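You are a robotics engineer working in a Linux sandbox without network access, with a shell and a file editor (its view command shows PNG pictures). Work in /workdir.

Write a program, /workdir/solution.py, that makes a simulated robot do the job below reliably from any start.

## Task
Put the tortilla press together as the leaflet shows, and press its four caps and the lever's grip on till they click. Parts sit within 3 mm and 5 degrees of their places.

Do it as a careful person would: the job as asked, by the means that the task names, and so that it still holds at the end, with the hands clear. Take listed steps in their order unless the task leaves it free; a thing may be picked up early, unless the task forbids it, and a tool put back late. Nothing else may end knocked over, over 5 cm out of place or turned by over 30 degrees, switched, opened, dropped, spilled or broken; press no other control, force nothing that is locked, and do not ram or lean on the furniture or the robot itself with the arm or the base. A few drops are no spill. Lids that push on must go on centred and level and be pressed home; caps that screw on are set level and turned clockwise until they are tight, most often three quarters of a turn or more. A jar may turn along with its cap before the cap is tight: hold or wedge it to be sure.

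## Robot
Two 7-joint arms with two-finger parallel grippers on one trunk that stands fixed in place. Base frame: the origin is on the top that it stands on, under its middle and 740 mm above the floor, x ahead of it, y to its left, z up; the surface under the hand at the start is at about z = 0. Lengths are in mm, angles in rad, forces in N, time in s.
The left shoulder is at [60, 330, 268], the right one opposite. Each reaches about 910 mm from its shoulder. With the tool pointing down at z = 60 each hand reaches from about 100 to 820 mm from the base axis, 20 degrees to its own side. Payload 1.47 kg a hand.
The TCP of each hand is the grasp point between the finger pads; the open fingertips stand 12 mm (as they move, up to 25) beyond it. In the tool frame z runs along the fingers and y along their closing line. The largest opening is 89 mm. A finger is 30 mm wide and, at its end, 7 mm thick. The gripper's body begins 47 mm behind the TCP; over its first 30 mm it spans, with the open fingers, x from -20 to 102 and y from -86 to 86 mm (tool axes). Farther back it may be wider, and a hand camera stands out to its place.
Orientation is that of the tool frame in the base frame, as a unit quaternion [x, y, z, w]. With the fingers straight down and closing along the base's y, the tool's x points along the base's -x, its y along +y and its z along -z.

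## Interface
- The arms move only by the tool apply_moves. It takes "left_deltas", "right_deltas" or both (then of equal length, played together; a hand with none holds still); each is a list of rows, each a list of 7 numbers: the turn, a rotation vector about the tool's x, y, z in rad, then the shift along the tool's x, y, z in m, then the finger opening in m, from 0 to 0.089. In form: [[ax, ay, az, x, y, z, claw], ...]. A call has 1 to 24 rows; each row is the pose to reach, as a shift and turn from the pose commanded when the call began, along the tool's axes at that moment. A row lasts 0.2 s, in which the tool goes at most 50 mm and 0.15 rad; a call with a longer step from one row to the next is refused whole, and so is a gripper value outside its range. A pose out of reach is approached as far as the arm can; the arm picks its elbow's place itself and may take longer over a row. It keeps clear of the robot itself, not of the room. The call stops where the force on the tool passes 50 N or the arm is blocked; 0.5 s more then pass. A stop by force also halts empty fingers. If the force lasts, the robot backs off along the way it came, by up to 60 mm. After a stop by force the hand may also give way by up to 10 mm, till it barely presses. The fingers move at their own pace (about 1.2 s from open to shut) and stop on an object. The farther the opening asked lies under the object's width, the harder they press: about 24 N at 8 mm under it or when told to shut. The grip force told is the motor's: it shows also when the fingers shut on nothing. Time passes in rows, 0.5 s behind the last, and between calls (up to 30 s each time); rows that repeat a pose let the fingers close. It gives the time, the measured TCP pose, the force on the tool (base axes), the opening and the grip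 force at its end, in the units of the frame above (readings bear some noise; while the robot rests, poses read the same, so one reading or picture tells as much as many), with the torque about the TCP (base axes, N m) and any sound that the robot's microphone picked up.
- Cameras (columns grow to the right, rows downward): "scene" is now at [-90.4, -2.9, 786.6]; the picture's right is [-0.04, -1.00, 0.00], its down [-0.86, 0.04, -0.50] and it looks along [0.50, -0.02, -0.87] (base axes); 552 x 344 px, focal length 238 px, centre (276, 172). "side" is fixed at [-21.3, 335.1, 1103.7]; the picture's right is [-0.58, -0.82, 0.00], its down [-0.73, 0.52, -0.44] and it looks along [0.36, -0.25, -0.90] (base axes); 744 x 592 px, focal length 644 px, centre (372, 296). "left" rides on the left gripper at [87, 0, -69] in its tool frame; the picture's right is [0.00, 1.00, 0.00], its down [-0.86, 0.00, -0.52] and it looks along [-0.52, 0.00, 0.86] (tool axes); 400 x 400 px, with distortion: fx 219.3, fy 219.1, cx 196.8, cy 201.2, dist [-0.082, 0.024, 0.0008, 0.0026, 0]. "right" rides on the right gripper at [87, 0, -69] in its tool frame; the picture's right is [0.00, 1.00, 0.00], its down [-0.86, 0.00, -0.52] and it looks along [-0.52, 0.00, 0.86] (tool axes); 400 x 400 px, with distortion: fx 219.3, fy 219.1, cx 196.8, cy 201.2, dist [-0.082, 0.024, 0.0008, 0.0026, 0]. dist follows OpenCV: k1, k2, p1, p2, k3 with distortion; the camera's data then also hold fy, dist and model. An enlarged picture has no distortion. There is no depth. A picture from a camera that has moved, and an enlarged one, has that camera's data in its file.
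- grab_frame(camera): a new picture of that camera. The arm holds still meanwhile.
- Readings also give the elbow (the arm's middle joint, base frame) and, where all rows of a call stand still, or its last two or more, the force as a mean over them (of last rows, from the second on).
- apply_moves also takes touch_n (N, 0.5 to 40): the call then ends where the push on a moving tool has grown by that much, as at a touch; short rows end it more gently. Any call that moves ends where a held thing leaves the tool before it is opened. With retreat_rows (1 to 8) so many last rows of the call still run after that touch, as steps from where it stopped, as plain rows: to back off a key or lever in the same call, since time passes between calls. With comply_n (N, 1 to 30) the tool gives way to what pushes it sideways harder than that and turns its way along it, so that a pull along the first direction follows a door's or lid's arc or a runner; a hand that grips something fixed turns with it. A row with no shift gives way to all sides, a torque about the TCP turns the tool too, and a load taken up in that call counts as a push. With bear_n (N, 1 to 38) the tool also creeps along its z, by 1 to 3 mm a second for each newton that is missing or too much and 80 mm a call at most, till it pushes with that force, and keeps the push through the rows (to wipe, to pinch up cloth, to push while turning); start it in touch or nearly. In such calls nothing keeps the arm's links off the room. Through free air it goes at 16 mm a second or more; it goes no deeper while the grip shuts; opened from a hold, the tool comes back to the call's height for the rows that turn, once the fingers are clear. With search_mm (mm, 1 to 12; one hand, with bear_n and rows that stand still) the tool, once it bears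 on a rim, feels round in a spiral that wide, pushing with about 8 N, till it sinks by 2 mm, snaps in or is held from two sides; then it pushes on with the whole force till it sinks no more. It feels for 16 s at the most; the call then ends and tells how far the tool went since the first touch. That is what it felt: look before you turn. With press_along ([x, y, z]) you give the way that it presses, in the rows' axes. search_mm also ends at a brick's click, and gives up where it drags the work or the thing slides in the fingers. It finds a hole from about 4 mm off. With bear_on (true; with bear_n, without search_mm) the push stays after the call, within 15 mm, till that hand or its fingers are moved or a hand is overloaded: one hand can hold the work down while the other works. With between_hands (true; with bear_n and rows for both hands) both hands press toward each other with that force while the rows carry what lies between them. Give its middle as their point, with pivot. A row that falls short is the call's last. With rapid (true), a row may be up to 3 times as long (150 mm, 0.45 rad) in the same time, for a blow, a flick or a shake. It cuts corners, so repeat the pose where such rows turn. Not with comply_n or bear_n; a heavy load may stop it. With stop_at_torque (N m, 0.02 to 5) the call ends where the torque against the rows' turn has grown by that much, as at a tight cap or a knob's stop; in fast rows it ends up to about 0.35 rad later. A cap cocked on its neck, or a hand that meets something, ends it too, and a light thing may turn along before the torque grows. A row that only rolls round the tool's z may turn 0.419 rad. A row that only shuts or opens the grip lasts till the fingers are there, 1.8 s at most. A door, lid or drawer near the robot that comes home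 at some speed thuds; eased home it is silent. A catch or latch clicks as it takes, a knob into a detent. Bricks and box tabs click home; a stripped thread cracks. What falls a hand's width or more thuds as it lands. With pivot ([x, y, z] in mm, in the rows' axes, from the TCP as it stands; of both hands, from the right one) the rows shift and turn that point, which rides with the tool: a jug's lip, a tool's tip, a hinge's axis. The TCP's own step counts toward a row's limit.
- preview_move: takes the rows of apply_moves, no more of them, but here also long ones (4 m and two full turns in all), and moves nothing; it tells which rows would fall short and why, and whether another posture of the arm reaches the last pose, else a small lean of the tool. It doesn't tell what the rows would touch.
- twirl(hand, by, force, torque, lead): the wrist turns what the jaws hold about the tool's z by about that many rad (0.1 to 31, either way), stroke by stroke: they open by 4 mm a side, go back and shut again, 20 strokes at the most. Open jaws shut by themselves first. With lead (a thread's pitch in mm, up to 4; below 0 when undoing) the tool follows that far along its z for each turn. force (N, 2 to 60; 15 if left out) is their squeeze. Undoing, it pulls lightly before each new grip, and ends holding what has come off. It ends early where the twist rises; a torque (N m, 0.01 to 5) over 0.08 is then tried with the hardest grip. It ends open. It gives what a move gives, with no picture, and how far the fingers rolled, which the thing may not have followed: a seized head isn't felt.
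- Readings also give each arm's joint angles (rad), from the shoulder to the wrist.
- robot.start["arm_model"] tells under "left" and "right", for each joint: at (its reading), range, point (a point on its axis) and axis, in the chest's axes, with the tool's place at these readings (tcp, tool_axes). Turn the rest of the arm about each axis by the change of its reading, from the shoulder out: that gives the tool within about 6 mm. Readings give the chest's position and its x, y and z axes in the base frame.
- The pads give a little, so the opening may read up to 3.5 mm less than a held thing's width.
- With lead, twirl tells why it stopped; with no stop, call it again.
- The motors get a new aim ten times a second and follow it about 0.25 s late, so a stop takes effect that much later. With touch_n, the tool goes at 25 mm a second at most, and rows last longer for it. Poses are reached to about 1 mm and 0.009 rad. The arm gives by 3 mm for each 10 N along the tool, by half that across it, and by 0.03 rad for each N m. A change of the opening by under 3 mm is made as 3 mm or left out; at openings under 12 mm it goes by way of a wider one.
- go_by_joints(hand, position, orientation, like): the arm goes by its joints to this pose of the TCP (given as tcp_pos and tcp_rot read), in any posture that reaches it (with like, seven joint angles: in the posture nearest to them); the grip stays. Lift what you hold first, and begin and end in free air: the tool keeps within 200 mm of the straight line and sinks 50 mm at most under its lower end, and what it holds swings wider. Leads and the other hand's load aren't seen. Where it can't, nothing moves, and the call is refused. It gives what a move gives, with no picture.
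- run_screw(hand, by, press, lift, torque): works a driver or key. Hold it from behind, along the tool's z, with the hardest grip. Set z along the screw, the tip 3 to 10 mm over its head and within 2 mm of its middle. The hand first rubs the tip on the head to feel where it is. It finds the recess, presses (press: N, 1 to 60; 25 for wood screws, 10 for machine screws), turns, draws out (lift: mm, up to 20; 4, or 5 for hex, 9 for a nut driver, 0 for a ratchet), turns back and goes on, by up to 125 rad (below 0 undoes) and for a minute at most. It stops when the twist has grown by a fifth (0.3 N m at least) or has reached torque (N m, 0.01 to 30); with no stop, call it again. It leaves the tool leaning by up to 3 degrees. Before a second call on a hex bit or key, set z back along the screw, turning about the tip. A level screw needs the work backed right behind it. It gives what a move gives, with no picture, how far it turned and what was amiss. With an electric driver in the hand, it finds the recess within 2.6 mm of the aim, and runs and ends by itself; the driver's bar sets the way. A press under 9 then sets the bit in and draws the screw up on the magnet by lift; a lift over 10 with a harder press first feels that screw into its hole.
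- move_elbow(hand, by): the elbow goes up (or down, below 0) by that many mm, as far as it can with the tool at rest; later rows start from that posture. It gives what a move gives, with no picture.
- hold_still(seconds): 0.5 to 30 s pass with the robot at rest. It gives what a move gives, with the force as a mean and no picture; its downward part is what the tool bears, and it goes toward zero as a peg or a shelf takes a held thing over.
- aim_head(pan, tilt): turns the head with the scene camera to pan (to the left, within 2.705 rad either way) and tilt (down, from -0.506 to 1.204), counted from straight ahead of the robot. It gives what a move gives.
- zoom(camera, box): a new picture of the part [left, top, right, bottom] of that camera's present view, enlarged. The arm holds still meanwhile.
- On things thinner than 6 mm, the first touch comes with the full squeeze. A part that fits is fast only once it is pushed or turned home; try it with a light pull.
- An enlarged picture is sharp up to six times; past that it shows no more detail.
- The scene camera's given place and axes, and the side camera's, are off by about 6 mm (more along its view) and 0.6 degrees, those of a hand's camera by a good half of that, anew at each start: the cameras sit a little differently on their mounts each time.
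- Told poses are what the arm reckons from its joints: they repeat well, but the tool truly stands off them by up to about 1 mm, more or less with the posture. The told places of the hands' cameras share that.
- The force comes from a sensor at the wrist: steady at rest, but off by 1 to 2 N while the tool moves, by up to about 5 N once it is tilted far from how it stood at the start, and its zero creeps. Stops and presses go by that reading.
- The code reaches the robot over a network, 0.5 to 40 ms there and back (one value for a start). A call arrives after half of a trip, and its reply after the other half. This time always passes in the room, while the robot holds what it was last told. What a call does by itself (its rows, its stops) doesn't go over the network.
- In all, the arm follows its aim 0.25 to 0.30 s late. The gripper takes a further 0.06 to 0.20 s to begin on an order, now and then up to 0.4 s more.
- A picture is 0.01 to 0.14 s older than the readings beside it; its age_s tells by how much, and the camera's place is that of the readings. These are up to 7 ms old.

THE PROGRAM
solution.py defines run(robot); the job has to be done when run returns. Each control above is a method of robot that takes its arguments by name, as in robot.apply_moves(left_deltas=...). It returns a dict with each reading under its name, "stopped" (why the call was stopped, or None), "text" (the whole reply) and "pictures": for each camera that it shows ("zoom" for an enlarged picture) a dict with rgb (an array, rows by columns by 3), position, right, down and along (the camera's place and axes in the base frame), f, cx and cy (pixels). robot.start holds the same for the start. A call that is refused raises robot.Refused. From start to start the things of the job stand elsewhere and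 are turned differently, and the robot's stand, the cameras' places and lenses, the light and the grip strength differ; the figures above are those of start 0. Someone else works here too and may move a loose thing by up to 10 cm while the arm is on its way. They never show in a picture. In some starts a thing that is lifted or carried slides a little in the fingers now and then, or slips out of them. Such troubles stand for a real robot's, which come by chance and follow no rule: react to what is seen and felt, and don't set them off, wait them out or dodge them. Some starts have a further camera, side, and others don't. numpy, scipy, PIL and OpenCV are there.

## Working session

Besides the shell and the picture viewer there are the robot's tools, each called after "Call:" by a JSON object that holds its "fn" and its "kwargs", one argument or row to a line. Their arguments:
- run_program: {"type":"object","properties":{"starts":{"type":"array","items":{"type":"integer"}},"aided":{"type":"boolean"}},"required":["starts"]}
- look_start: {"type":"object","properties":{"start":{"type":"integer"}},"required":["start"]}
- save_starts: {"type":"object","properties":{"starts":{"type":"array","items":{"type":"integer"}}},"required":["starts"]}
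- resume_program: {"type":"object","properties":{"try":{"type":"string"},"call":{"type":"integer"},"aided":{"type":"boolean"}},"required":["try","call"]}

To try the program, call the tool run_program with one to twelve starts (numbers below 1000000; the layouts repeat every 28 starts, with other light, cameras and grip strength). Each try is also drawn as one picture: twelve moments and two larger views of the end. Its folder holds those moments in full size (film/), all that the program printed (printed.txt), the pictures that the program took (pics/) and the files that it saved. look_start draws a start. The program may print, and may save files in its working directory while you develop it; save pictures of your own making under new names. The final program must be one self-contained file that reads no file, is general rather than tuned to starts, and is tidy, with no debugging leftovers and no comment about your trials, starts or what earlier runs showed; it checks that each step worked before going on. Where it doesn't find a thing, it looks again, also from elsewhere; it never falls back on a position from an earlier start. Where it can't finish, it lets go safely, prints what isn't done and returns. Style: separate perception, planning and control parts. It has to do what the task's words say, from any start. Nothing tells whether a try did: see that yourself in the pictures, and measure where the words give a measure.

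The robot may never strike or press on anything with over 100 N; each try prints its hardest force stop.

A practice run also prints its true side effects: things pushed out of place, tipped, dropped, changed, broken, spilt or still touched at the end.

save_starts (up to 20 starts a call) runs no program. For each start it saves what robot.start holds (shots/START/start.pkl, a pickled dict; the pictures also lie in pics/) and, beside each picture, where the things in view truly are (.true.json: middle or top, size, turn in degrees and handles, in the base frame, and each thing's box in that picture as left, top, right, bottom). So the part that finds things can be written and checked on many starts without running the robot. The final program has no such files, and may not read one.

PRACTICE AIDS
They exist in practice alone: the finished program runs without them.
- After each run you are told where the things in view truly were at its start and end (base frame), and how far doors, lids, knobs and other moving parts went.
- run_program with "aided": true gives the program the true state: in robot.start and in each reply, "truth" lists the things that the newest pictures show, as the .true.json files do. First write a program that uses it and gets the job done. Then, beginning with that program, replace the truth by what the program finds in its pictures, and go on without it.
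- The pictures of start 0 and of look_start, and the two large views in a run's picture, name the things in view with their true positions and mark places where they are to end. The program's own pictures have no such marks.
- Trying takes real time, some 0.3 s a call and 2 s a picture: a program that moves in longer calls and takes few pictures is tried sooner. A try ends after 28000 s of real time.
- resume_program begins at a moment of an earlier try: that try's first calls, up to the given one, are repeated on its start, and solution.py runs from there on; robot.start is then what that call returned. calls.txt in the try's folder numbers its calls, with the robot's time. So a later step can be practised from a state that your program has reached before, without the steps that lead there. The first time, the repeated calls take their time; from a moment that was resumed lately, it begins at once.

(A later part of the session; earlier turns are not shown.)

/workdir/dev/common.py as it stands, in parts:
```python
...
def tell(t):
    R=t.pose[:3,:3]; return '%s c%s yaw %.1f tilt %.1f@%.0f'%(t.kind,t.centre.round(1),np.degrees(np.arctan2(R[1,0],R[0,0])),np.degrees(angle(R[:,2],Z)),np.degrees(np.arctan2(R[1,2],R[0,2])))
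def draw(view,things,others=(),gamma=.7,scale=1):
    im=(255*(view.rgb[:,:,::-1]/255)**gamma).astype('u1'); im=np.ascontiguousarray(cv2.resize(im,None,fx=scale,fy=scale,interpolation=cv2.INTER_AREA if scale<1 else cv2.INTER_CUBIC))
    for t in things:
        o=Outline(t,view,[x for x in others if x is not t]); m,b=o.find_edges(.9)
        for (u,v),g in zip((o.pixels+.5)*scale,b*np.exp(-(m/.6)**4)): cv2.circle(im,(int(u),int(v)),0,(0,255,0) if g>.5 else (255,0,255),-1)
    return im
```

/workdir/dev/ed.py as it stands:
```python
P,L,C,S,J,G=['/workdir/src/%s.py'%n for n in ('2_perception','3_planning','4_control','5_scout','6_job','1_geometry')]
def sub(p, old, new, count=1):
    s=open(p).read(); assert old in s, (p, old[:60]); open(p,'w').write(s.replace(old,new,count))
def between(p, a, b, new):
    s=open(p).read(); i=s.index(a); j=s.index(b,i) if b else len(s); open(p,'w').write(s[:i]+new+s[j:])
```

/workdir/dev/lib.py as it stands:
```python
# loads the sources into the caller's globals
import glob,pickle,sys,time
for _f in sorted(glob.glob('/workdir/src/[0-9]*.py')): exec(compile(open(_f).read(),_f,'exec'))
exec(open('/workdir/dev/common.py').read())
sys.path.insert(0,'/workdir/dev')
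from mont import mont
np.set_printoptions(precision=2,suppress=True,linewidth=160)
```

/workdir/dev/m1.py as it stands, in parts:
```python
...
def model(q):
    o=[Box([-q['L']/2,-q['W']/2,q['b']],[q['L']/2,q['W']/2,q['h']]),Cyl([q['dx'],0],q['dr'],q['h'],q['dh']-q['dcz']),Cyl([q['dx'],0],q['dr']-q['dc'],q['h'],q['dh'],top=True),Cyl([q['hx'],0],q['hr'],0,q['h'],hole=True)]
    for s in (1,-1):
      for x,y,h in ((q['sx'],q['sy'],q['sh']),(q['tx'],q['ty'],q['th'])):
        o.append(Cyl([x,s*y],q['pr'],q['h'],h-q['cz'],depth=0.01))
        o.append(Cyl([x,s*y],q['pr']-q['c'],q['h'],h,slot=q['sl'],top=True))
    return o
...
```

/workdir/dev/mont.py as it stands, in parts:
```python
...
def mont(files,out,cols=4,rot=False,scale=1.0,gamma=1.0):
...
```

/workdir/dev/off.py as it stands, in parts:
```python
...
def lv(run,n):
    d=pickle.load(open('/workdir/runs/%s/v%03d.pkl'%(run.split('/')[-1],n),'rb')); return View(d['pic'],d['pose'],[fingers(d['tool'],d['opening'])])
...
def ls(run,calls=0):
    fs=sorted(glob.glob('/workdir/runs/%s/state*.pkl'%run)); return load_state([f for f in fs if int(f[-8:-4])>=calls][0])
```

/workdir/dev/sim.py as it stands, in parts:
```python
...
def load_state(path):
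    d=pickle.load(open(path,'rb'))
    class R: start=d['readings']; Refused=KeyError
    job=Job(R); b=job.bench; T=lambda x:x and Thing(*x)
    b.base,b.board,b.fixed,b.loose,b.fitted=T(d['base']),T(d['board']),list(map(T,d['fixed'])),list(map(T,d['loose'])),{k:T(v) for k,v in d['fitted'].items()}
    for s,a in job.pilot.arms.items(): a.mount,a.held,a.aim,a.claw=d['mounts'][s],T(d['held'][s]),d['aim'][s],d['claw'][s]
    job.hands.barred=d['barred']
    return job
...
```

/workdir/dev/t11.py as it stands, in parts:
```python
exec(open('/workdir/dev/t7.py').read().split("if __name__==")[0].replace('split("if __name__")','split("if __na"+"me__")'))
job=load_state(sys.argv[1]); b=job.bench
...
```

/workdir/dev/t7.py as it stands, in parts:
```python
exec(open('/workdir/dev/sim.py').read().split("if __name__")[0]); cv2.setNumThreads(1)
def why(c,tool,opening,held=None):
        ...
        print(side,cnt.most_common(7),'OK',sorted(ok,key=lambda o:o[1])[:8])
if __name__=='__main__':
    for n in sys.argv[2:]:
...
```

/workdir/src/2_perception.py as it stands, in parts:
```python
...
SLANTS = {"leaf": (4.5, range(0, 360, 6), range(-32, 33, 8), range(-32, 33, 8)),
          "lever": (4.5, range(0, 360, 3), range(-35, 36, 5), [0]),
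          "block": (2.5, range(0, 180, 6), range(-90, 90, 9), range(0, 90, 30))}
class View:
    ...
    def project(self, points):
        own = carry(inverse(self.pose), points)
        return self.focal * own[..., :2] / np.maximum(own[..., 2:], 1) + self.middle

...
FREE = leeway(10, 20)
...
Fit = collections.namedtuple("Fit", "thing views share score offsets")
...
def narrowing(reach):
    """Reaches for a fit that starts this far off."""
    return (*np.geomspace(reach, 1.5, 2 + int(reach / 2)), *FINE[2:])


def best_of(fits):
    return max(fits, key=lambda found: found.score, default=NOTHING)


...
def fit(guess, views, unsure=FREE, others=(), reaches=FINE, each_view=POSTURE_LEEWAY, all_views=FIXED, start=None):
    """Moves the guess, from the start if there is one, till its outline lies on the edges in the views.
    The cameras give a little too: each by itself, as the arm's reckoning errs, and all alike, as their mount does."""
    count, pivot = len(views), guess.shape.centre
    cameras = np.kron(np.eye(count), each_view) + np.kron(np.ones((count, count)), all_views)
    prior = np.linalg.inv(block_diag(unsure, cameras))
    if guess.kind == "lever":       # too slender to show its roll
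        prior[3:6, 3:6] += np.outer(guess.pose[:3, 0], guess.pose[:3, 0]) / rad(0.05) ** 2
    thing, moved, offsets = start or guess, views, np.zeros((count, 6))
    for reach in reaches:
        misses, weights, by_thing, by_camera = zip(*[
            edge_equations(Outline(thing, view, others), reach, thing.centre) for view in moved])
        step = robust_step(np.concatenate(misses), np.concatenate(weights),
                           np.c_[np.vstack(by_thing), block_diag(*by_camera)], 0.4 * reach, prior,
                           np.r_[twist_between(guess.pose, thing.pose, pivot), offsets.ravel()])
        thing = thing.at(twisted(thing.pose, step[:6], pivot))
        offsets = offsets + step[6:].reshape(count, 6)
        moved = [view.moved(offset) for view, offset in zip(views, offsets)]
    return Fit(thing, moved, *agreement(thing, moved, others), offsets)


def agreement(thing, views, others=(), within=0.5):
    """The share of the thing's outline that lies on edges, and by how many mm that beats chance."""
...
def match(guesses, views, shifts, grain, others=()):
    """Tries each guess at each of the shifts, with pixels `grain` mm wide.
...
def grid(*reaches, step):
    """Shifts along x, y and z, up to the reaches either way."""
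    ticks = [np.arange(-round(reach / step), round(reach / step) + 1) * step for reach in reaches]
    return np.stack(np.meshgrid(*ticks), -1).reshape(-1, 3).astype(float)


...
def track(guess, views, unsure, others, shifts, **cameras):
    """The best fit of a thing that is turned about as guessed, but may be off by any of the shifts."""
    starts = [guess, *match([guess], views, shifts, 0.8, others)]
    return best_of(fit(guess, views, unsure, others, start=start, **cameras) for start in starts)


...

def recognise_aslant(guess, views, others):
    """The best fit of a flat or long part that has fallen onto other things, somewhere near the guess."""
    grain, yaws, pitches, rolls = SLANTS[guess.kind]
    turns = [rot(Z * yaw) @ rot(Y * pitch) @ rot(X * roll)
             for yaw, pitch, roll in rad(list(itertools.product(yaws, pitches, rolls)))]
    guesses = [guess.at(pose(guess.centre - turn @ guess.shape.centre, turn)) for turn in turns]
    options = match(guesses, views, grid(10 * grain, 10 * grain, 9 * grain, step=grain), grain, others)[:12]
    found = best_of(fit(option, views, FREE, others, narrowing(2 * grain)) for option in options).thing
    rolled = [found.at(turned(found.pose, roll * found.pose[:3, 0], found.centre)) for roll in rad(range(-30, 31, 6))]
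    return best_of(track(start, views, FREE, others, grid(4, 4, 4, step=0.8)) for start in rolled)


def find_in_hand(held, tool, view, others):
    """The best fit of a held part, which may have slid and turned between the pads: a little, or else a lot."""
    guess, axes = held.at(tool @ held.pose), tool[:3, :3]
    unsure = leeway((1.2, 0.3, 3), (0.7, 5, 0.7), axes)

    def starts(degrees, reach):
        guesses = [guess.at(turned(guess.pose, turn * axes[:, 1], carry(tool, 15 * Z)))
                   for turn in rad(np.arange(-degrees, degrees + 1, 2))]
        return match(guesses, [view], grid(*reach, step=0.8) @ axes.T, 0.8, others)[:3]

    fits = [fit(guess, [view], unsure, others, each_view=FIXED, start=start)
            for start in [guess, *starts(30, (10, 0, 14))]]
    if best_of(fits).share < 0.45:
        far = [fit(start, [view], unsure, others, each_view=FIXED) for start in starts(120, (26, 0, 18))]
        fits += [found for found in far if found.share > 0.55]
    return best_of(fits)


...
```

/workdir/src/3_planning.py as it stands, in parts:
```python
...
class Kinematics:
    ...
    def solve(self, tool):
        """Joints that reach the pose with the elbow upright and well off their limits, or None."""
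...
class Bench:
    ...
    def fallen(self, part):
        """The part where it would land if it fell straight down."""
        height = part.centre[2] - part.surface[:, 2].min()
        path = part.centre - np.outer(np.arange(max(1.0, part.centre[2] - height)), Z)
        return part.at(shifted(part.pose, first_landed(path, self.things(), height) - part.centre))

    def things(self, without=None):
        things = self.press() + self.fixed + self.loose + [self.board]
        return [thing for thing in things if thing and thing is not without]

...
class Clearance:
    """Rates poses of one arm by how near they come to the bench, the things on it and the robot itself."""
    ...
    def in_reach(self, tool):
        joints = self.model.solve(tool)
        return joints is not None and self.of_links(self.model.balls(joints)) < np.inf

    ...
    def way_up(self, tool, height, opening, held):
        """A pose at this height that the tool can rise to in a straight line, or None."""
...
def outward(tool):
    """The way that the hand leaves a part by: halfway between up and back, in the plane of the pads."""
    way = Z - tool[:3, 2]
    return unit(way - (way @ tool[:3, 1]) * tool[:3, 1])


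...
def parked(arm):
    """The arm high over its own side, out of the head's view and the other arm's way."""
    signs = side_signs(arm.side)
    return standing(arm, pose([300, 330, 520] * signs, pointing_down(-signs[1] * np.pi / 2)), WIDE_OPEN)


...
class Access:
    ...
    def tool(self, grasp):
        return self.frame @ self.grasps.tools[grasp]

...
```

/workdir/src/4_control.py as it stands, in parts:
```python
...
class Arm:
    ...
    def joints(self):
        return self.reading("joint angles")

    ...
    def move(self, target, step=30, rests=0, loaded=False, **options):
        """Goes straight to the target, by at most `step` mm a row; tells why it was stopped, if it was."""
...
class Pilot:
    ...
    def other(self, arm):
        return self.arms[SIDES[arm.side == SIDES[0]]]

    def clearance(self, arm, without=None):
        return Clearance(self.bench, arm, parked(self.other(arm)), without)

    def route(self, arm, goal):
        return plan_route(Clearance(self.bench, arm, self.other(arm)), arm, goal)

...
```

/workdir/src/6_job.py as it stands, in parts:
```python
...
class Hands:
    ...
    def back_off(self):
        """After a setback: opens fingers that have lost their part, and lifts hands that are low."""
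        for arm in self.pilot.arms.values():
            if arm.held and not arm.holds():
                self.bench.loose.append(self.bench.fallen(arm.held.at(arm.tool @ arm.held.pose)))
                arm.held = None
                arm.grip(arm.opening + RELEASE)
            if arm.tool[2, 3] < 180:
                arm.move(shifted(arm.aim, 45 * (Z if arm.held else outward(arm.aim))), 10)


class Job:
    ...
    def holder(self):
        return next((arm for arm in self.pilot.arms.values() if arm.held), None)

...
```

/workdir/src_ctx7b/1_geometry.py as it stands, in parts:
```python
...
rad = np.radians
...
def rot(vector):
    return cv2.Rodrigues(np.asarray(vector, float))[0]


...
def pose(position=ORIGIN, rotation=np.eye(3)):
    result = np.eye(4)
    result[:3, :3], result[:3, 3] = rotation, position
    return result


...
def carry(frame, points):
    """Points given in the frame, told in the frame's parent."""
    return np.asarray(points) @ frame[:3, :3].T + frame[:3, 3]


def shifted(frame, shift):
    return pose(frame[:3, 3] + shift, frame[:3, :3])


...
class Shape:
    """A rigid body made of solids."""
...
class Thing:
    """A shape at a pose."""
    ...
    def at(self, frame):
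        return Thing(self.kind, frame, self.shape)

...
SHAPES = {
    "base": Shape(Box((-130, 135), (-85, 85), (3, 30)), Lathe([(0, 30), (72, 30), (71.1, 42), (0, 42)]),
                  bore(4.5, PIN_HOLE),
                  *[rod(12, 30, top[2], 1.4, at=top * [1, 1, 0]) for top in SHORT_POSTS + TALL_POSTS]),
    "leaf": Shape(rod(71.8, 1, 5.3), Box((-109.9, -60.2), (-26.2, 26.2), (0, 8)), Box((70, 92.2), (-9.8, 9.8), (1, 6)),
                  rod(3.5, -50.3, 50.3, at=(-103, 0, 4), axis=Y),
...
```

```bash
cd /workdir && export OMP_NUM_THREADS=1 OPENBLAS_NUM_THREADS=1 && ls runs/034_start142 | tr '\n' ' ' | cut -c1-900; tail -8 runs/034_start142/calls.txt | cut -c1-260; tail -12 runs/034_start142/log.txt | cut -c1-250; cat dev/x9.py; cat dev/hooks.py | head -70
```

```text
calls.txt film film.png fit001_v0_furniture.jpg fit002_v0_furniture.jpg fit003_v0_large.jpg fit004_v6_calibrate.jpg fit005_v12_calibrate.jpg fit006_v12_large.jpg fit007_v12_furniture.jpg fit008_v12_furniture.jpg fit009_v12_large.jpg fit010_v14_examine.jpg fit011_v14_large.jpg fit012_v16_examine.jpg fit013_v16_spot.jpg fit014_v16_spot.jpg fit015_v16_spot.jpg fit016_v18_examine.jpg fit017_v18_spot.jpg fit018_v18_spot.jpg fit019_v20_examine.jpg fit020_v20_spot.jpg fit021_v20_spot.jpg fit022_v22_examine.jpg fit023_v24_examine.jpg fit024_v26_examine.jpg h001.pkl h002.pkl log.txt pics printed.txt replies.txt solution.py state0116.pkl v001.pkl v002.pkl v003.pkl v004.pkl v005.pkl v006.pkl v007.pkl v008.pkl v009.pkl v010.pkl v011.pkl v012.pkl v013.pkl v014.pkl v015.pkl v016.pkl v017.pkl v018.pkl v019.pkl v020.pkl v021.pkl v022.pkl v023.pkl v024.pkl v025.pkl v026.pkl 
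111 152.0 s apply_moves
112 154.5 s go_by_joints
113 154.5 s preview_move
114 155.5 s apply_moves
115 156.5 s hold_still
116 156.5 s zoom
117 168.4 s apply_moves
118 174.3 s apply_moves
t113 c79 v18 spot [cap c[194.3  40.9  17. ] yaw -0.0 tilt 1.3@-14 sh 0.67 sc 40]
t113 c79 v18 spot [pin c[ 89.9 -81.6  13.5] yaw 7.4 tilt 33.7@135 sh 0.39 sc -2]
t126 c89 v20 examine [pin c[ 81.7 -83.    8.2] yaw -70.6 tilt 90.1@20 sh 0.89 sc 136]
t126 c89 v20 spot [block c[ 348.5 -309.3   10.6] yaw 176.7 tilt 0.9@104 sh 0.85 sc 163]
t126 c89 v20 spot [grip c[ 405.6 -248.    27.9] yaw 0.0 tilt 0.8@128 sh 0.83 sc 70]
t136 c95 v22 examine [grip c[ 405.2 -247.6   29.5] yaw -0.1 tilt 0.2@60 sh 0.95 sc 179]
t146 c104 v24 examine [pin c[ 81.9 -83.1   7.9] yaw -70.7 tilt 90.1@20 sh 0.87 sc 130]
t156 c116 v26 examine [cap c[  89.5 -105.3    6.9] yaw 0.0 tilt 0.2@-51 sh 0.95 sc 184]
t156 c116 v26 plan None None False
t156 c116 v26 SETBACK there is no way to take the pin
t156 c116 v26 STEP thickness pin
t168 c117 v26 SETBACK there is no free way for the right arm
def main(job):
    global ROUNDS; ROUNDS=2
    job.do()
# ---------------- development hooks ----------------
import pickle, time, traceback
np.set_printoptions(precision=1, suppress=True, linewidth=200)
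DEV = dict(n=0, job=None)
def _fmt(w):
    if isinstance(w, Fit) and w.thing is None: return 'NOTHING'
    if isinstance(w, Fit): return '[%s sh %.2f sc %.0f]' % (tell(w.thing), w.share, w.score)
    if isinstance(w, Thing): return tell(w)
    if isinstance(w, Transfer): return 'cost %.1f %s pick %s lean %.0f place %s lean %.0f open %.0f' % (w.cost, w.side, w.pick[:3,3], np.degrees(angle(w.pick[:3,2],-Z)), w.place[:3,3], np.degrees(angle(w.place[:3,2],-Z)), w.opening)
    if isinstance(w, np.ndarray) and w.shape == (6,): return '%s%s' % (w[:3], np.degrees(w[3:]))
    if isinstance(w, float): return '%.2f' % w
    if isinstance(w, str) and 'as much as was asked' in w: return 'TOUCH'
    return str(w)[:110]
LOG = open('log.txt', 'w', buffering=1)
def note(*words):
    j = DEV['job']; line = 't%.0f c%d v%d ' % (j.link.readings['t'], DEV.get('calls', 0), DEV['n']) + ' '.join(_fmt(w) for w in words)
    LOG.write(line + '\n')
    if words[0] == 'SETBACK' and not isinstance(words[1], Setback): LOG.write(traceback.format_exc()); print('BUG', traceback.format_exc()[-300:])
    if VERBOSE or (words[0] == 'SETBACK' and DEV.setdefault('sb', []).append(0) is None and len(DEV['sb']) < 9): print(line.replace('SETBACK ', '').replace('the ', '').replace('stopped', '')[:100])
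    for w in words:
        if isinstance(w, Fit) and SAVE and w.thing:
            DEV['k'] = DEV.get('k', 0) + 1
            im = np.hstack([draw(v, [w.thing], scale=400 / v.rgb.shape[0]) for v in w.views[:4]])
            cv2.imwrite('fit%03d_v%d_%s.jpg' % (DEV['k'], DEV['n'], words[0].replace(' ', '_')), im)
_call = Link.__call__
def _logged(self, control, **a):
    r = _call(self, control, **a); DEV['calls'] = DEV.get('calls', 0) + 1
    extra = {k: v for k, v in r.items() if 'sound' in k or 'heard' in k}
    if r.get('stopped') and 'as much as was asked' not in r['stopped'] or extra: note('  !', control, r.get('stopped'), extra)
    if control == 'preview_move' and 'every row' not in r['text']: LOG.write(r['text'][:400] + '\n')
    if 'truth' in r and r['truth']: DEV['truth'] = r['truth']
    CALLS.write('%d %s %s\n' % (DEV['calls'], control, ' | '.join(r['text'].split('\n'))[:1500]))
    if control == 'zoom': DEV['pic'] = r['pictures']['zoom']
    return r
CALLS = open('replies.txt', 'w', buffering=1)
Link.__call__ = _logged
_look = Arm.look
def _saving(self, points):
    v = _look(self, points); DEV['n'] += 1
    if SAVE: pickle.dump(dict(pic=DEV['pic'], pose=v.pose, tool=self.tool, opening=self.opening, side=self.side, truth=DEV.get('truth')), open('v%03d.pkl' % DEV['n'], 'wb'))
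    return v
Arm.look = _saving
_hlook = Head.look
def _hsaving(self):
    w, t = _hlook(self); DEV['h'] = DEV.get('h', 0) + 1
    if SAVE: pickle.dump([dict(rgb=v.rgb.astype('u1'), position=v.eye, right=v.pose[:3,0], down=v.pose[:3,1], along=v.pose[:3,2], f=v.focal, cx=v.middle[0]+.5, cy=v.middle[1]+.5) for v in [w] + t], open('h%03d.pkl' % DEV['h'], 'wb'))
    return w, t
Head.look = _hsaving
_adv = Job.advance
def _saving_state(self, step):
    _dump(self); return _adv(self, step)
def _dump(j):
    T = lambda t: (t.kind, t.pose)
    b = j.bench
    if b.base: pickle.dump(dict(base=T(b.base), board=T(b.board), fixed=[T(t) for t in b.fixed], loose=[T(t) for t in b.loose], fitted={k: T(t) for k, t in b.fitted.items()}, mounts={s: a.mount for s, a in j.pilot.arms.items()}, head=j.scout.head.correction, held={s: a.held and T(a.held) for s, a in j.pilot.arms.items()}, aim={s: a.aim for s, a in j.pilot.arms.items()}, claw={s: a.claw for s, a in j.pilot.arms.items()}, readings={k: v for k, v in j.link.readings.items() if k not in ('pictures', 'truth')}, barred=j.hands.barred), open('state%04d.pkl' % DEV.get('calls', 0), 'wb'))
Job.advance = _saving_state
_pn = Job.plan_next
def _pn2(self, step, part):
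    _dump(self); t0 = time.process_time(); r = _pn(self, step, part)
    if time.process_time() - t0 > 10: note('slow plan', time.process_time() - t0)
    return r
Job.plan_next = _pn2
def run(robot):
    job = DEV['job'] = Job(robot)
    try: main(job)
    except Exception: print(traceback.format_exc()[-400:]); LOG.write(traceback.format_exc())
def main(job): job.do(); note('END', job.faults, 'cpu', time.process_time())
def restore(job, path):
    d=pickle.load(open(path,'rb')); b=job.bench; T=lambda x:x and Thing(*x)
    b.base,b.board,b.fixed,b.loose,b.fitted=T(d['base']),T(d['board']),list(map(T,d['fixed'])),list(map(T,d['loose'])),{k:T(v) for k,v in d['fitted'].items()}
```

```bash
cd /workdir && export OMP_NUM_THREADS=1 OPENBLAS_NUM_THREADS=1 && grep -E '^(114|117|118) ' runs/034_start142/replies.txt | grep -oE '^[0-9]+|right_tcp_pos[^|]*|right_tcp_rot[^|]*|right_joint[^|]*' ; cat > dev/t14.py <<'E'
exec(open('/workdir/dev/t7.py').read().split("if __name__==")[0].replace('split("if __name__")','split("if __na"+"me__")'))
job=load_state(sys.argv[1]); b=job.bench; arm=job.pilot.arms['right']; c=Clearance(b,arm,job.pilot.other(arm))
print(arm.tool.round(2), arm.joints.round(2), arm.model.solve(arm.tool))
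for d in (0,45,90):
    T=shifted(job.pilot.arms['right'].aim,d*outward(arm.aim)); print(d,T[:3,3],why(c,T,89),c.model.solve(T))
print(job.pilot.route(arm,parked(arm).tool) is not None)
for h in (140,165,190,220,270,340): w=c.way_up(arm.aim,h,89,None); print(h, None if w is None else w[:3,3].round())
E
python dev/t14.py runs/034_start142/state0116.pkl
```

```text
114
right_tcp_pos: [86.0, -98.1, 129.1] 
right_tcp_rot: [0.866, -0.5, -0.024, -0.012] 
right_joint angles: [1.382, -0.812, 0.058, 2.998, 0.096, 0.916, 2.412] 
117
right_tcp_pos: [85.8, -99.6, 174.7] 
right_tcp_rot: [0.866, -0.5, -0.024, -0.013] 
right_joint angles: [1.365, -0.904, 0.061, 2.904, 0.094, 1.101, 2.409] 
118
right_tcp_pos: [86.5, -99.6, 219.0] 
right_tcp_rot: [0.866, -0.5, -0.024, -0.013] 
right_joint angles: [1.361, -0.937, 0.051, 2.791, 0.08, 1.25, 2.414] 
[[  0.5   -0.87  -0.03  86.  ]
 [ -0.86  -0.5    0.05 -98.  ]
 [ -0.05   0.    -1.   129.4 ]
 [  0.     0.     0.     1.  ]] [ 1.38 -0.81  0.06  3.    0.1   0.92  2.41] [ 1.43 -0.82  0.    3.    0.04  0.91  2.45]
0 [ 85.46 -97.6  129.44] None [ 1.44 -0.81  0.    3.    0.04  0.91  2.46]
45 [ 86.04 -98.62 174.42] L-wall [ 1.43 -0.9   0.    2.9   0.04  1.1   2.46]
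90 [ 86.63 -99.64 219.4 ] L-wall [ 1.42 -0.94  0.    2.79  0.03  1.25  2.46]
True
140 [ 86. -98. 140.]
165 [119. -86. 165.]
190 [143. -77. 190.]
220 [171. -67. 220.]
270 [218. -51. 270.]
340 [284. -27. 340.]
```

```bash
cd /workdir && cat > /tmp/e.py <<'E'
exec(open('/workdir/dev/ed.py').read())
sub(J,'''            if arm.tool[2, 3] < 180:
                arm.move(shifted(arm.aim, 45 * (Z if arm.held else outward(arm.aim))), 10)
''','''            lifted = shifted(arm.aim, 45 * (Z if arm.held else outward(arm.aim)))
            if arm.tool[2, 3] < 180 and (self.pilot.clearance(arm).in_reach(lifted)
                                         or not self.pilot.route(arm, parked(arm).tool)):
                arm.move(lifted, 10)
''')
E
python /tmp/e.py; cat dev/off.py | head -30; cat dev/x8.py; cat /tmp/simA.txt /tmp/simB.txt | cut -c1-250
```

```text
exec(open('/workdir/dev/sim.py').read().split("if __na"+"me__")[0])
def lv(run,n):
    d=pickle.load(open('/workdir/runs/%s/v%03d.pkl'%(run.split('/')[-1],n),'rb')); return View(d['pic'],d['pose'],[fingers(d['tool'],d['opening'])])
def lh(run,n):
    d=pickle.load(open('/workdir/runs/%s/h%03d.pkl'%(run,n),'rb')); v=[View(p) for p in d]; return v[0],v[1:]
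def ls(run,calls=0):
    fs=sorted(glob.glob('/workdir/runs/%s/state*.pkl'%run)); return load_state([f for f in fs if int(f[-8:-4])>=calls][0])
# practice only: lets the leaf, block and lever fall on their way, to exercise the recovery
DROPS=dict(leaf=3,block=2,lever=3)
STEPS[:]=[s for s in STEPS if s.kind in ('pin','leaf','block','lever')]
def main(job):
    rng=np.random.default_rng(int(abs(job.link.readings['left_tcp_pos'][0])*10)); first={}; done=collections.Counter()
    _go=Hands.go_near
    def go_near(self,arm,work,shift,past=False):
        k=arm.held and arm.held.kind
        if k in DROPS and done[k]<DROPS[k]:
            route=self.pilot.route(arm,shifted(work,shift))
            if route:
                done[k]+=1
                a,b=first.setdefault(k,(route[0]@arm.held.pose,route[1]@arm.held.pose))
                share=rng.uniform(0.2,1); c=Thing(k,between(a,b,share)); mid=(1-share)*Thing(k,a).centre+share*Thing(k,b).centre
                goal=shifted(c.pose,mid-c.centre)@inverse(arm.held.pose)
                try: self.pilot.travel(arm,goal)
                except Setback: pass
                arm.grip(arm.opening+14); job.link('hold_still',seconds=1.5); arm.move(shifted(arm.aim,30*Z))
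                r=job.link('grab_frame',camera='side' if 'side' in job.link.robot.start['pictures'] else 'scene')
                note('DROPPED',k,share,[(t['centre'],t['yaw'],t['tilt']) for t in r.get('truth',[]) if k in t['name']])
                raise Setback('dropped')
        return _go(self,arm,work,shift,past)
    Hands.go_near=go_near
    _col=Scout.survey
    def survey(self,wanted,hints):
        for k in ('cap','grip'): wanted[k]={'cap':4,'grip':1}[k]
        return _col(self,wanted,hints)
    Scout.survey=survey
    DEV['sb']=[0]*9
    global ROUNDS; ROUNDS=12
    job.do()
0 pin>l3/25/25(0@232,112) pin:l2/0/0 Pl0 lea:l-0/0/0 cap:l0/0/0 Pl0 cap:l-0/0/0 Pl0 blo:r1/0/0 lev:r-0/0/0 cap:r0/0/0 Pr0 cap:l3/15/15 Pl0 gri:r-0/0/0 Pl18r0 33s
1 pin:r3/0/0 Pr0 lea:l-0/0/0 cap:l3/15/15 Pl0 cap:l3/15/15 Pl0 blo:l2/0/0 lev:l0/0/0 cap:l-0/0/0 Pl0 cap:l0/0/0 Pl0 gri:l-0/0/0 Pr0l0 23s
```

```bash
cd /workdir && export OMP_NUM_THREADS=1 OPENBLAS_NUM_THREADS=1 && cat dev/raw.py; grep -E 'DROPPED lever|examine.*lever|large.*lever' runs/033_start154/log.txt | cut -c1-170 | head -20; echo; grep -E 'DROPPED lever|examine.*lever|large.*lever' runs/033_start141/log.txt | cut -c1-170 | head -24; python dev/raw.py 033_start154 65 66
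```

```text
exec(open('/workdir/dev/lib.py').read())
ims=[cv2.resize((255*(pickle.load(open('/workdir/runs/%s/v%03d.pkl'%(sys.argv[1],int(n)),'rb'))['pic']['rgb'][:,:,::-1]/255)**.8).astype('u1'),(320,320),interpolation=cv2.INTER_AREA) for n in sys.argv[2:]]
mont(ims,'/workdir/dev/v.png',cols=4)
t91 c62 v14 large [lever c[ 369.2 -121.3   36.2] yaw -0.0 tilt 0.2@180 sh 0.50 sc 140]
t104 c69 v16 examine [lever c[ 368.8 -120.8   36.1] yaw 0.1 tilt 0.2@-178 sh 0.57 sc 395]
t222 c163 v31 large [lever c[ 369.2 -121.3   36.2] yaw -0.0 tilt 0.2@180 sh 0.49 sc 131]
t307 c206 v36 large [lever c[ 369.2 -121.2   36.2] yaw -0.0 tilt 0.2@179 sh 0.53 sc 265]
t363 c246 v41 large [lever c[ 369.3 -121.2   36.2] yaw -0.0 tilt 0.2@179 sh 0.53 sc 266]
t454 c315 v50 large [lever c[ 369.3 -121.4   36.1] yaw -0.2 tilt 0.2@179 sh 0.54 sc 281]
t510 c355 v55 large [lever c[ 369.3 -121.4   36.1] yaw -0.2 tilt 0.2@178 sh 0.53 sc 264]
t578 c396 v63 examine [lever c[ 369.  -121.3   36.2] yaw 0.0 tilt 0.3@-177 sh 0.55 sc 349]
t608 c415 v64 DROPPED lever 0.65 [([359.0, -39.0, 47.0], 111.0, 125), ([378.0, -248.0, 16.0], 179.0, 90)]
t630 c433 v66 examine [lever c[389.9 -46.6  70.5] yaw -71.4 tilt 0.8@-72 sh 0.15 sc -536]
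t630 c433 v66 examine aslant [lever c[367.1 -39.2  50.6] yaw 111.5 tilt 12.0@-63 sh 0.39 sc -15]
t651 c442 v66 large [lever c[384.6 -53.4  36.1] yaw 103.6 tilt 0.0@108 sh 0.15 sc -217]
t651 c442 v66 large [lever c[401.5 -92.8  36.1] yaw 103.6 tilt 0.0@-90 sh 0.14 sc -290]
t651 c442 v66 large [lever c[ 191.7 -523.2   36.1] yaw -104.7 tilt 0.0@83 sh 0.04 sc -293]
t651 c442 v66 large [lever c[214.  503.6  36.1] yaw -88.7 tilt 0.0@89 sh 0.15 sc -255]
t670 c448 v68 examine [lever c[406.8  46.6  80.3] yaw -15.6 tilt 1.1@-16 sh 0.07 sc -573]
t670 c448 v68 examine aslant [lever c[392.3   3.8  54.9] yaw -44.0 tilt 32.9@-56 sh 0.11 sc -236]
t696 c463 v75 large [lever c[352.9 -31.8  36.1] yaw -170.4 tilt 0.0@9 sh 0.05 sc -34]
t696 c463 v75 large [lever c[ 384.  -174.4   36.1] yaw 179.9 tilt 0.0@2 sh 0.26 sc -222]
t709 c469 v77 examine [lever c[ 385.7 -197.2   12.8] yaw -179.6 tilt 0.0@-179 sh 0.13 sc -150]

t87 c62 v14 large [lever c[ 369.4 -120.6   35.9] yaw -0.1 tilt 0.1@-6 sh 0.51 sc 250]
t101 c69 v16 examine [lever c[ 369.3 -120.5   36. ] yaw -0.2 tilt 0.0@-170 sh 0.64 sc 570]
t270 c198 v38 large [lever c[ 369.4 -120.4   36. ] yaw -0.2 tilt 0.1@-6 sh 0.49 sc 213]
t351 c237 v43 large [lever c[ 369.4 -120.4   36. ] yaw -0.3 tilt 0.1@-6 sh 0.49 sc 210]
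t507 c306 v58 large [lever c[ 369.4 -120.4   36. ] yaw -0.3 tilt 0.1@-7 sh 0.50 sc 225]
t687 c388 v71 large [lever c[ 369.5 -120.4   35.9] yaw -0.3 tilt 0.1@-1 sh 0.50 sc 228]
t739 c428 v76 large [lever c[ 369.5 -120.5   35.9] yaw -0.2 tilt 0.1@-3 sh 0.53 sc 299]
t814 c477 v86 examine [lever c[ 369.2 -120.3   35.7] yaw -0.1 tilt 0.1@179 sh 0.59 sc 447]
t840 c496 v87 DROPPED lever 0.69 [([327.0, 43.0, 78.0], -58.0, 5), ([499.0, 116.0, 30.0], -179.0, 0)]
t886 c528 v93 examine [lever c[335.6  56.4 102.8] yaw 121.2 tilt 1.5@121 sh 0.21 sc -308]
t886 c528 v93 examine aslant [lever c[328.4  42.1  77.9] yaw -58.4 tilt 0.2@124 sh 0.55 sc 311]
t922 c546 v94 DROPPED lever 0.96 [([371.0, 85.0, 106.0], -89.0, 8), ([499.0, 116.0, 30.0], -179.0, 0)]
t957 c571 v98 examine [lever c[372.1  80.6 105.9] yaw -90.8 tilt 4.0@88 sh 0.37 sc -72]
t957 c571 v98 examine aslant [lever c[372.3  84.3 106.3] yaw -89.1 tilt 8.1@88 sh 0.56 sc 369]
t989 c588 v99 DROPPED lever 0.84 [([332.0, 45.0, 81.0], -64.0, 48), ([499.0, 116.0, 30.0], -179.0, 0)]
t1024 c613 v103 examine [lever c[338.1  44.   73.1] yaw -64.0 tilt 0.1@-66 sh 0.33 sc -131]
t1024 c613 v103 examine aslant [lever c[327.6  69.4  70. ] yaw 110.3 tilt 26.7@139 sh 0.22 sc -215]
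t1061 c634 v107 examine [lever c[338.4  44.6  74. ] yaw -64.2 tilt 0.0@115 sh 0.34 sc -118]
t1061 c634 v107 examine aslant [lever c[339.8  37.8  64.2] yaw -75.1 tilt 37.2@-120 sh 0.23 sc -166]
t1101 c655 v111 examine [lever c[338.2  44.4  73.7] yaw -64.2 tilt 0.1@-62 sh 0.34 sc -116]
t1101 c655 v111 examine aslant [lever c[338.9  38.4  64.5] yaw -75.5 tilt 34.3@-111 sh 0.22 sc -189]
t1142 c676 v115 examine [lever c[338.1  44.6  74.1] yaw -64.1 tilt 0.1@111 sh 0.34 sc -116]
t1142 c676 v115 examine aslant [lever c[346.4  38.5  81.9] yaw -78.0 tilt 41.4@-119 sh 0.21 sc -231]
t1182 c697 v119 examine [lever c[338.2  44.7  73.7] yaw -64.2 tilt 0.1@-60 sh 0.33 sc -135]
```

View /workdir/dev/v.png

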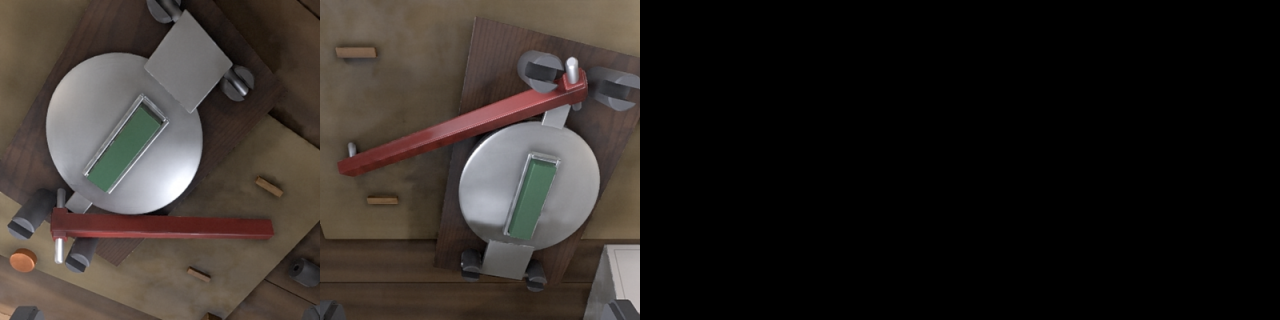

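```bash
cd /workdir && export OMP_NUM_THREADS=1 OPENBLAS_NUM_THREADS=1 && cp -r src src_ctx8a && cat > /tmp/e.py <<'E'
exec(open('/workdir/dev/ed.py').read())
between(P,'def recognise_aslant','def find_in_hand','''def rolled(thing, degrees, flips=(0,)):
    """The thing rolled about its length by each of the angles, and turned end for end by each of the flips."""
    middle = thing.shape.centre if thing.kind != "lever" else thing.shape.centre * X + 7 * Z
    turns = [rot(Z * flip) @ rot(X * roll) for flip in rad(flips) for roll in rad(degrees)]
    return [thing.at(thing.pose @ pose(middle - turn @ middle, turn)) for turn in turns]


def recognise_aslant(guess, views, others):
    """The best fit of a flat or long part that has fallen onto other things, somewhere near the guess."""
    grain, yaws, pitches, rolls = SLANTS[guess.kind]
    turns = [rot(Z * yaw) @ rot(Y * pitch) @ rot(X * roll)
             for yaw, pitch, roll in rad(list(itertools.product(yaws, pitches, rolls)))]
    guesses = [guess.at(pose(guess.centre - turn @ guess.shape.centre, turn)) for turn in turns]
    options = match(guesses, views, grid(10 * grain, 10 * grain, 9 * grain, step=grain), grain, others)[:12]
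    if guess.kind == "lever":
        guesses = [turned_one for option in options for turned_one in rolled(option, range(0, 360, 15), (0, 180))]
        options = match(guesses, views, grid(12, 12, 12, step=3), 3.0, others)[:12]
    found = best_of(fit(option, views, FREE, others, narrowing(2 * grain)) for option in options).thing
    return best_of(track(start, views, FREE, others, grid(4, 4, 4, step=0.8))
                   for start in rolled(found, range(-30, 31, 6)))


''')
sub(P,'''    if guess.kind == "lever":       # too slender to show its roll
''','''    if guess.kind == "lever" and abs(guess.pose[2, 1]) < 0.05:       # too slender to show a slight roll
''')
E
python /tmp/e.py; cat > dev/a2.py <<'E'
exec(open('/workdir/dev/off.py').read()); cv2.setNumThreads(1)
cases=[('033_start154',415,(65,66),'(359,-39,47) 111 125'),('033_start141',588,(102,103),'(332,45,81) -64 48'),('033_start141',588,(106,107),'same'),('033_start141',496,(92,93),'(327,43,78) -58 5'),('033_start141',546,(97,98),'(371,85,106) -89 8')]
ims=[]
for run,c,vs,truth in cases:
    job=ls(run,c); b=job.bench; views=[lv(run,n) for n in vs]
    gs=[t for t in b.loose if t.kind=='lever']; arm=job.holder()
    guess=gs[0] if gs else b.fallen(arm.held.at(arm.tool@arm.held.pose))
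    t0=time.time(); f=recognise_aslant(guess,views,b.things(guess)); print(truth,'|',tell(f.thing),'%.2f'%f.share,'%.0fs'%(time.time()-t0),flush=True)
    ims+=[cv2.resize(draw(v,[f.thing]),(320,320),interpolation=cv2.INTER_AREA) for v in f.views]
mont(ims[:4],'/workdir/dev/v.png',cols=4)
E
timeout 570 python dev/a2.py
```

```text
(359,-39,47) 111 125 | lever c[358.9 -40.7  47.2] yaw 111.5 tilt 122.7@-166 0.53 30s
(332,45,81) -64 48 | lever c[338.4  74.8  47.4] yaw 109.2 tilt 133.5@-4 0.37 30s
same | lever c[358.8  77.8 123.6] yaw 101.3 tilt 109.7@26 0.35 25s
(327,43,78) -58 5 | lever c[328.6  42.1  59.4] yaw -58.4 tilt 179.2@18 0.58 30s
(371,85,106) -89 8 | lever c[371.5  81.9  87.9] yaw -89.1 tilt 171.0@-116 0.64 30s
```

View /workdir/dev/v.png

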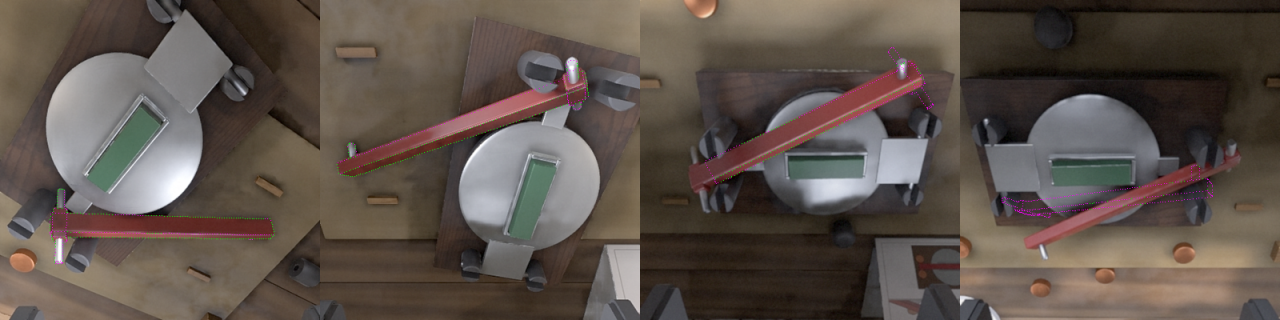

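```bash
cat /tmp/simA.txt /tmp/simB.txt | cut -c1-250
```

```text
0 pin>l3/25/25(0@232,112) pin:l2/0/0 Pl0 lea:l-0/0/0 cap:l0/0/0 Pl0 cap:l-0/0/0 Pl0 blo:r1/0/0 lev:r-0/0/0 cap:r0/0/0 Pr0 cap:l3/15/15 Pl0 gri:r-0/0/0 Pl18r0 33s
2 cap>r3/5/5(0@482,-298) pin>l13/50/40(0@162,142) pin:r3/0/0 Pr0 lea:r-0/0/0 cap:r1/0/0 Pr0 cap:r7/30/30 Pr0 blo:r1/0/0 lev:r1/0/0 cap:l2/0/0 Pl0 cap:r0/0/0 Pr0 gri:r-0/0/0 Pr0l0 109s
4 pin>l5/25/25(0@212,-148) pin:l2/0/0 Pl0 lea:l-0/0/0 cap:l-0/0/0 Pl0 cap:r-0/0/0 Pr0 blo:r1/0/0 lev:r-0/0/0 cap:r6/30/30 Pr0 cap:r7/30/30 Pr0 gri:r0/0/0 Pr0l0 38s
1 pin:r3/0/0 Pr0 lea:l-0/0/0 cap:l3/15/15 Pl0 cap:l3/15/15 Pl0 blo:l2/0/0 lev:l0/0/0 cap:l-0/0/0 Pl0 cap:l0/0/0 Pl0 gri:l-0/0/0 Pr0l0 23s
3 pin>l1/10/10(0@169,-120) pin:l2/0/0 Pl0 lea:l-0/0/0 cap:r0/0/0 Pr0 cap:r1/0/0 Pr0 blo:r1/0/0 lev:r1/0/0 cap:l0/0/0 Pl0 cap:l4/15/15 Pl0 gri:l-1/0/0 Pr0l0 23s
5 pin>l1/10/10(0@232,-88) pin:l2/0/0 Pl0 lea:l-0/0/0 cap:l0/0/0 Pl0 cap:l-0/0/0 Pl0 blo:r2/0/0 lev:r-0/0/0 cap:l1/0/0 Pl0 cap:l3/15/15 Pl0 gri:r1/0/0 Pr0l0 24s
7 pin:r3/0/0 Pr0 lea:r-0/0/0 cap:r-0/0/0 Pr0 cap:r3/0/0 Pr0 blo:r1/0/0 lev:r0/0/0 cap:r-0/0/0 Pr0 cap:l3/0/0 Pl0 gri:l1/0/0 Pr0l0 35s
9 pin:l3/0/0 Pl0 lea:l-0/0/0 cap:l-0/0/0 Pl0 cap:l-0/0/0 Pl0 blo:r1/0/0 lev:r0/0/0 cap:r1/0/0 Pr0 cap:r2/0/0 Pr0 gri>r6/30/45(15@365,-301) gri:r0/0/0 Pr0l0 33s
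11 pin:l3/0/0 Pl0 lea:l-0/0/0 cap:l1/0/0 Pl0 cap:l4/15/15 Pl0 blo:r5/15/15 lev:r0/0/0 cap:r4/15/15 Pr0 cap:r-0/0/0 Pr0 gri:r0/0/0 Pr0l0 36s
13 pin:l3/0/0 Pl0 lea:l-0/0/0 cap:l1/0/0 Pl0 cap:l-0/0/0 Pl0 blo:l1/0/0 lev:l0/0/0 cap:l2/0/0 Pl0 cap:l4/15/15 Pl0 gri:r-0/0/0 Pr0l0 30s
```

```bash
cd /workdir && export OMP_NUM_THREADS=1 OPENBLAS_NUM_THREADS=1 && cat > /tmp/e.py <<'E'
exec(open('/workdir/dev/ed.py').read())
sub(P,'''"lever": (4.5, range(0, 360, 3), range(-35, 36, 5), [0]),''','''"lever": (4.5, range(0, 180, 3), range(-35, 36, 5), range(0, 180, 45)),''')
sub(P,'''    return best_of(track(start, views, FREE, others, grid(4, 4, 4, step=0.8))
                   for start in rolled(found, range(-30, 31, 6)))
''','''    found = best_of(track(start, views, FREE, others, grid(4, 4, 4, step=0.8))
                    for start in rolled(found, range(-30, 31, 6)))
    return best_of(Fit(thing, found.views, *agreement(thing, found.views, others), found.offsets)
                   for thing in rolled(found.thing, (0, 180)))
''')
E
python /tmp/e.py; sed -i "s/    ims+=/    print('   ',[np.round(agreement(t,f.views,b.things(guess)),2).tolist() for t in rolled(f.thing,(0,180))]); ims+=/" dev/a2.py;  timeout 570 python dev/a2.py
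```

```text
(359,-39,47) 111 125 | lever c[358.9 -40.7  47.2] yaw 111.5 tilt 122.7@-166 0.53 43s
    [[0.53, 271.34], [0.45, 121.6]]
(332,45,81) -64 48 | lever c[344.6  50.4  68.9] yaw -64.1 tilt 134.3@26 0.50 48s
    [[0.5, 221.97], [0.44, 90.03]]
same | lever c[330.3  84.9  68.8] yaw 115.9 tilt 123.5@26 0.49 49s
    [[0.49, 155.33], [0.43, 45.54]]
(327,43,78) -58 5 | lever c[328.6  42.1  59.4] yaw -58.4 tilt 179.2@18 0.58 48s
    [[0.58, 358.71], [0.54, 300.46]]
(371,85,106) -89 8 | lever c[371.5  81.9  87.9] yaw -89.1 tilt 171.0@-116 0.64 47s
    [[0.64, 526.18], [0.62, 508.71]]
```

```bash
cd /workdir && export OMP_NUM_THREADS=1 OPENBLAS_NUM_THREADS=1 && cat > dev/a3.py <<'E'
exec(open('/workdir/dev/off.py').read()); cv2.setNumThreads(1)
ims=[]
for run,c,vs,cen,yaw,roll in [('033_start141',496,(92,93),(328.4,42.1,77.9),-58.4,0),('033_start141',588,(102,103),(332,45,81),-64,48),]:
    job=ls(run,c); b=job.bench; views=[lv(run,n) for n in vs]; others=[t for t in b.things() if t.kind!='lever']
    for r in sorted({roll,-roll}):
        R=rot(Z*rad(yaw))@rot(X*rad(r)); t=Thing('lever',pose(np.array(cen)-R@SHAPES['lever'].centre,R))
        f=fit(t,views,FREE,others,narrowing(4)); print(tell(f.thing),f.share,f.score,[np.round(agreement(t,f.views,others),2).tolist() for t in rolled(f.thing,(0,180))])
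        peg=Thing('peg',f.thing.pose,Shape(SHAPES['lever'].solids[3])); print('  peg',agreement(peg,f.views,others),agreement(peg,f.views,others,1.0))
        if r==0 or f.share>0.4:
          for v in f.views:
            im=draw(v,[f.thing],scale=2)
            for x in (-225,0):
                p=(2*v.project(carry(f.thing.pose,[x,0,12]))).astype(int); h=130
                ims.append(cv2.resize(np.pad(im,((h,h),(h,h),(0,0)))[p[1]:p[1]+2*h,p[0]:p[0]+2*h],(320,320)))
mont(ims[:8],'/workdir/dev/v.png',cols=4)
E
python dev/a3.py
```

```text
lever c[328.4  42.1  77.9] yaw -58.4 tilt 0.2@123 0.54387608968595 307.750955838247 [[0.54, 307.75], [0.55, 300.43]]
  peg (np.float64(0.18890965490398356), np.float64(-35.463177976130766)) (np.float64(0.3954720897992677), np.float64(-0.7606889137230297))
lever c[332.6  43.6  85.7] yaw -64.2 tilt 50.0@26 0.1730542426787047 -509.26627942898665 [[0.17, -509.27], [0.16, -500.88]]
  peg (np.float64(0.10679693621935016), np.float64(-46.61928714112332)) (np.float64(0.18462417876995732), np.float64(-34.24475557557679))
lever c[332.7  44.6  81.4] yaw -64.1 tilt 45.7@-154 0.49261989616422647 207.83904699252423 [[0.49, 207.84], [0.45, 96.78]]
  peg (np.float64(0.15480612096136928), np.float64(-38.495439009065024)) (np.float64(0.3530113305588899), np.float64(-7.377221102254289))
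```

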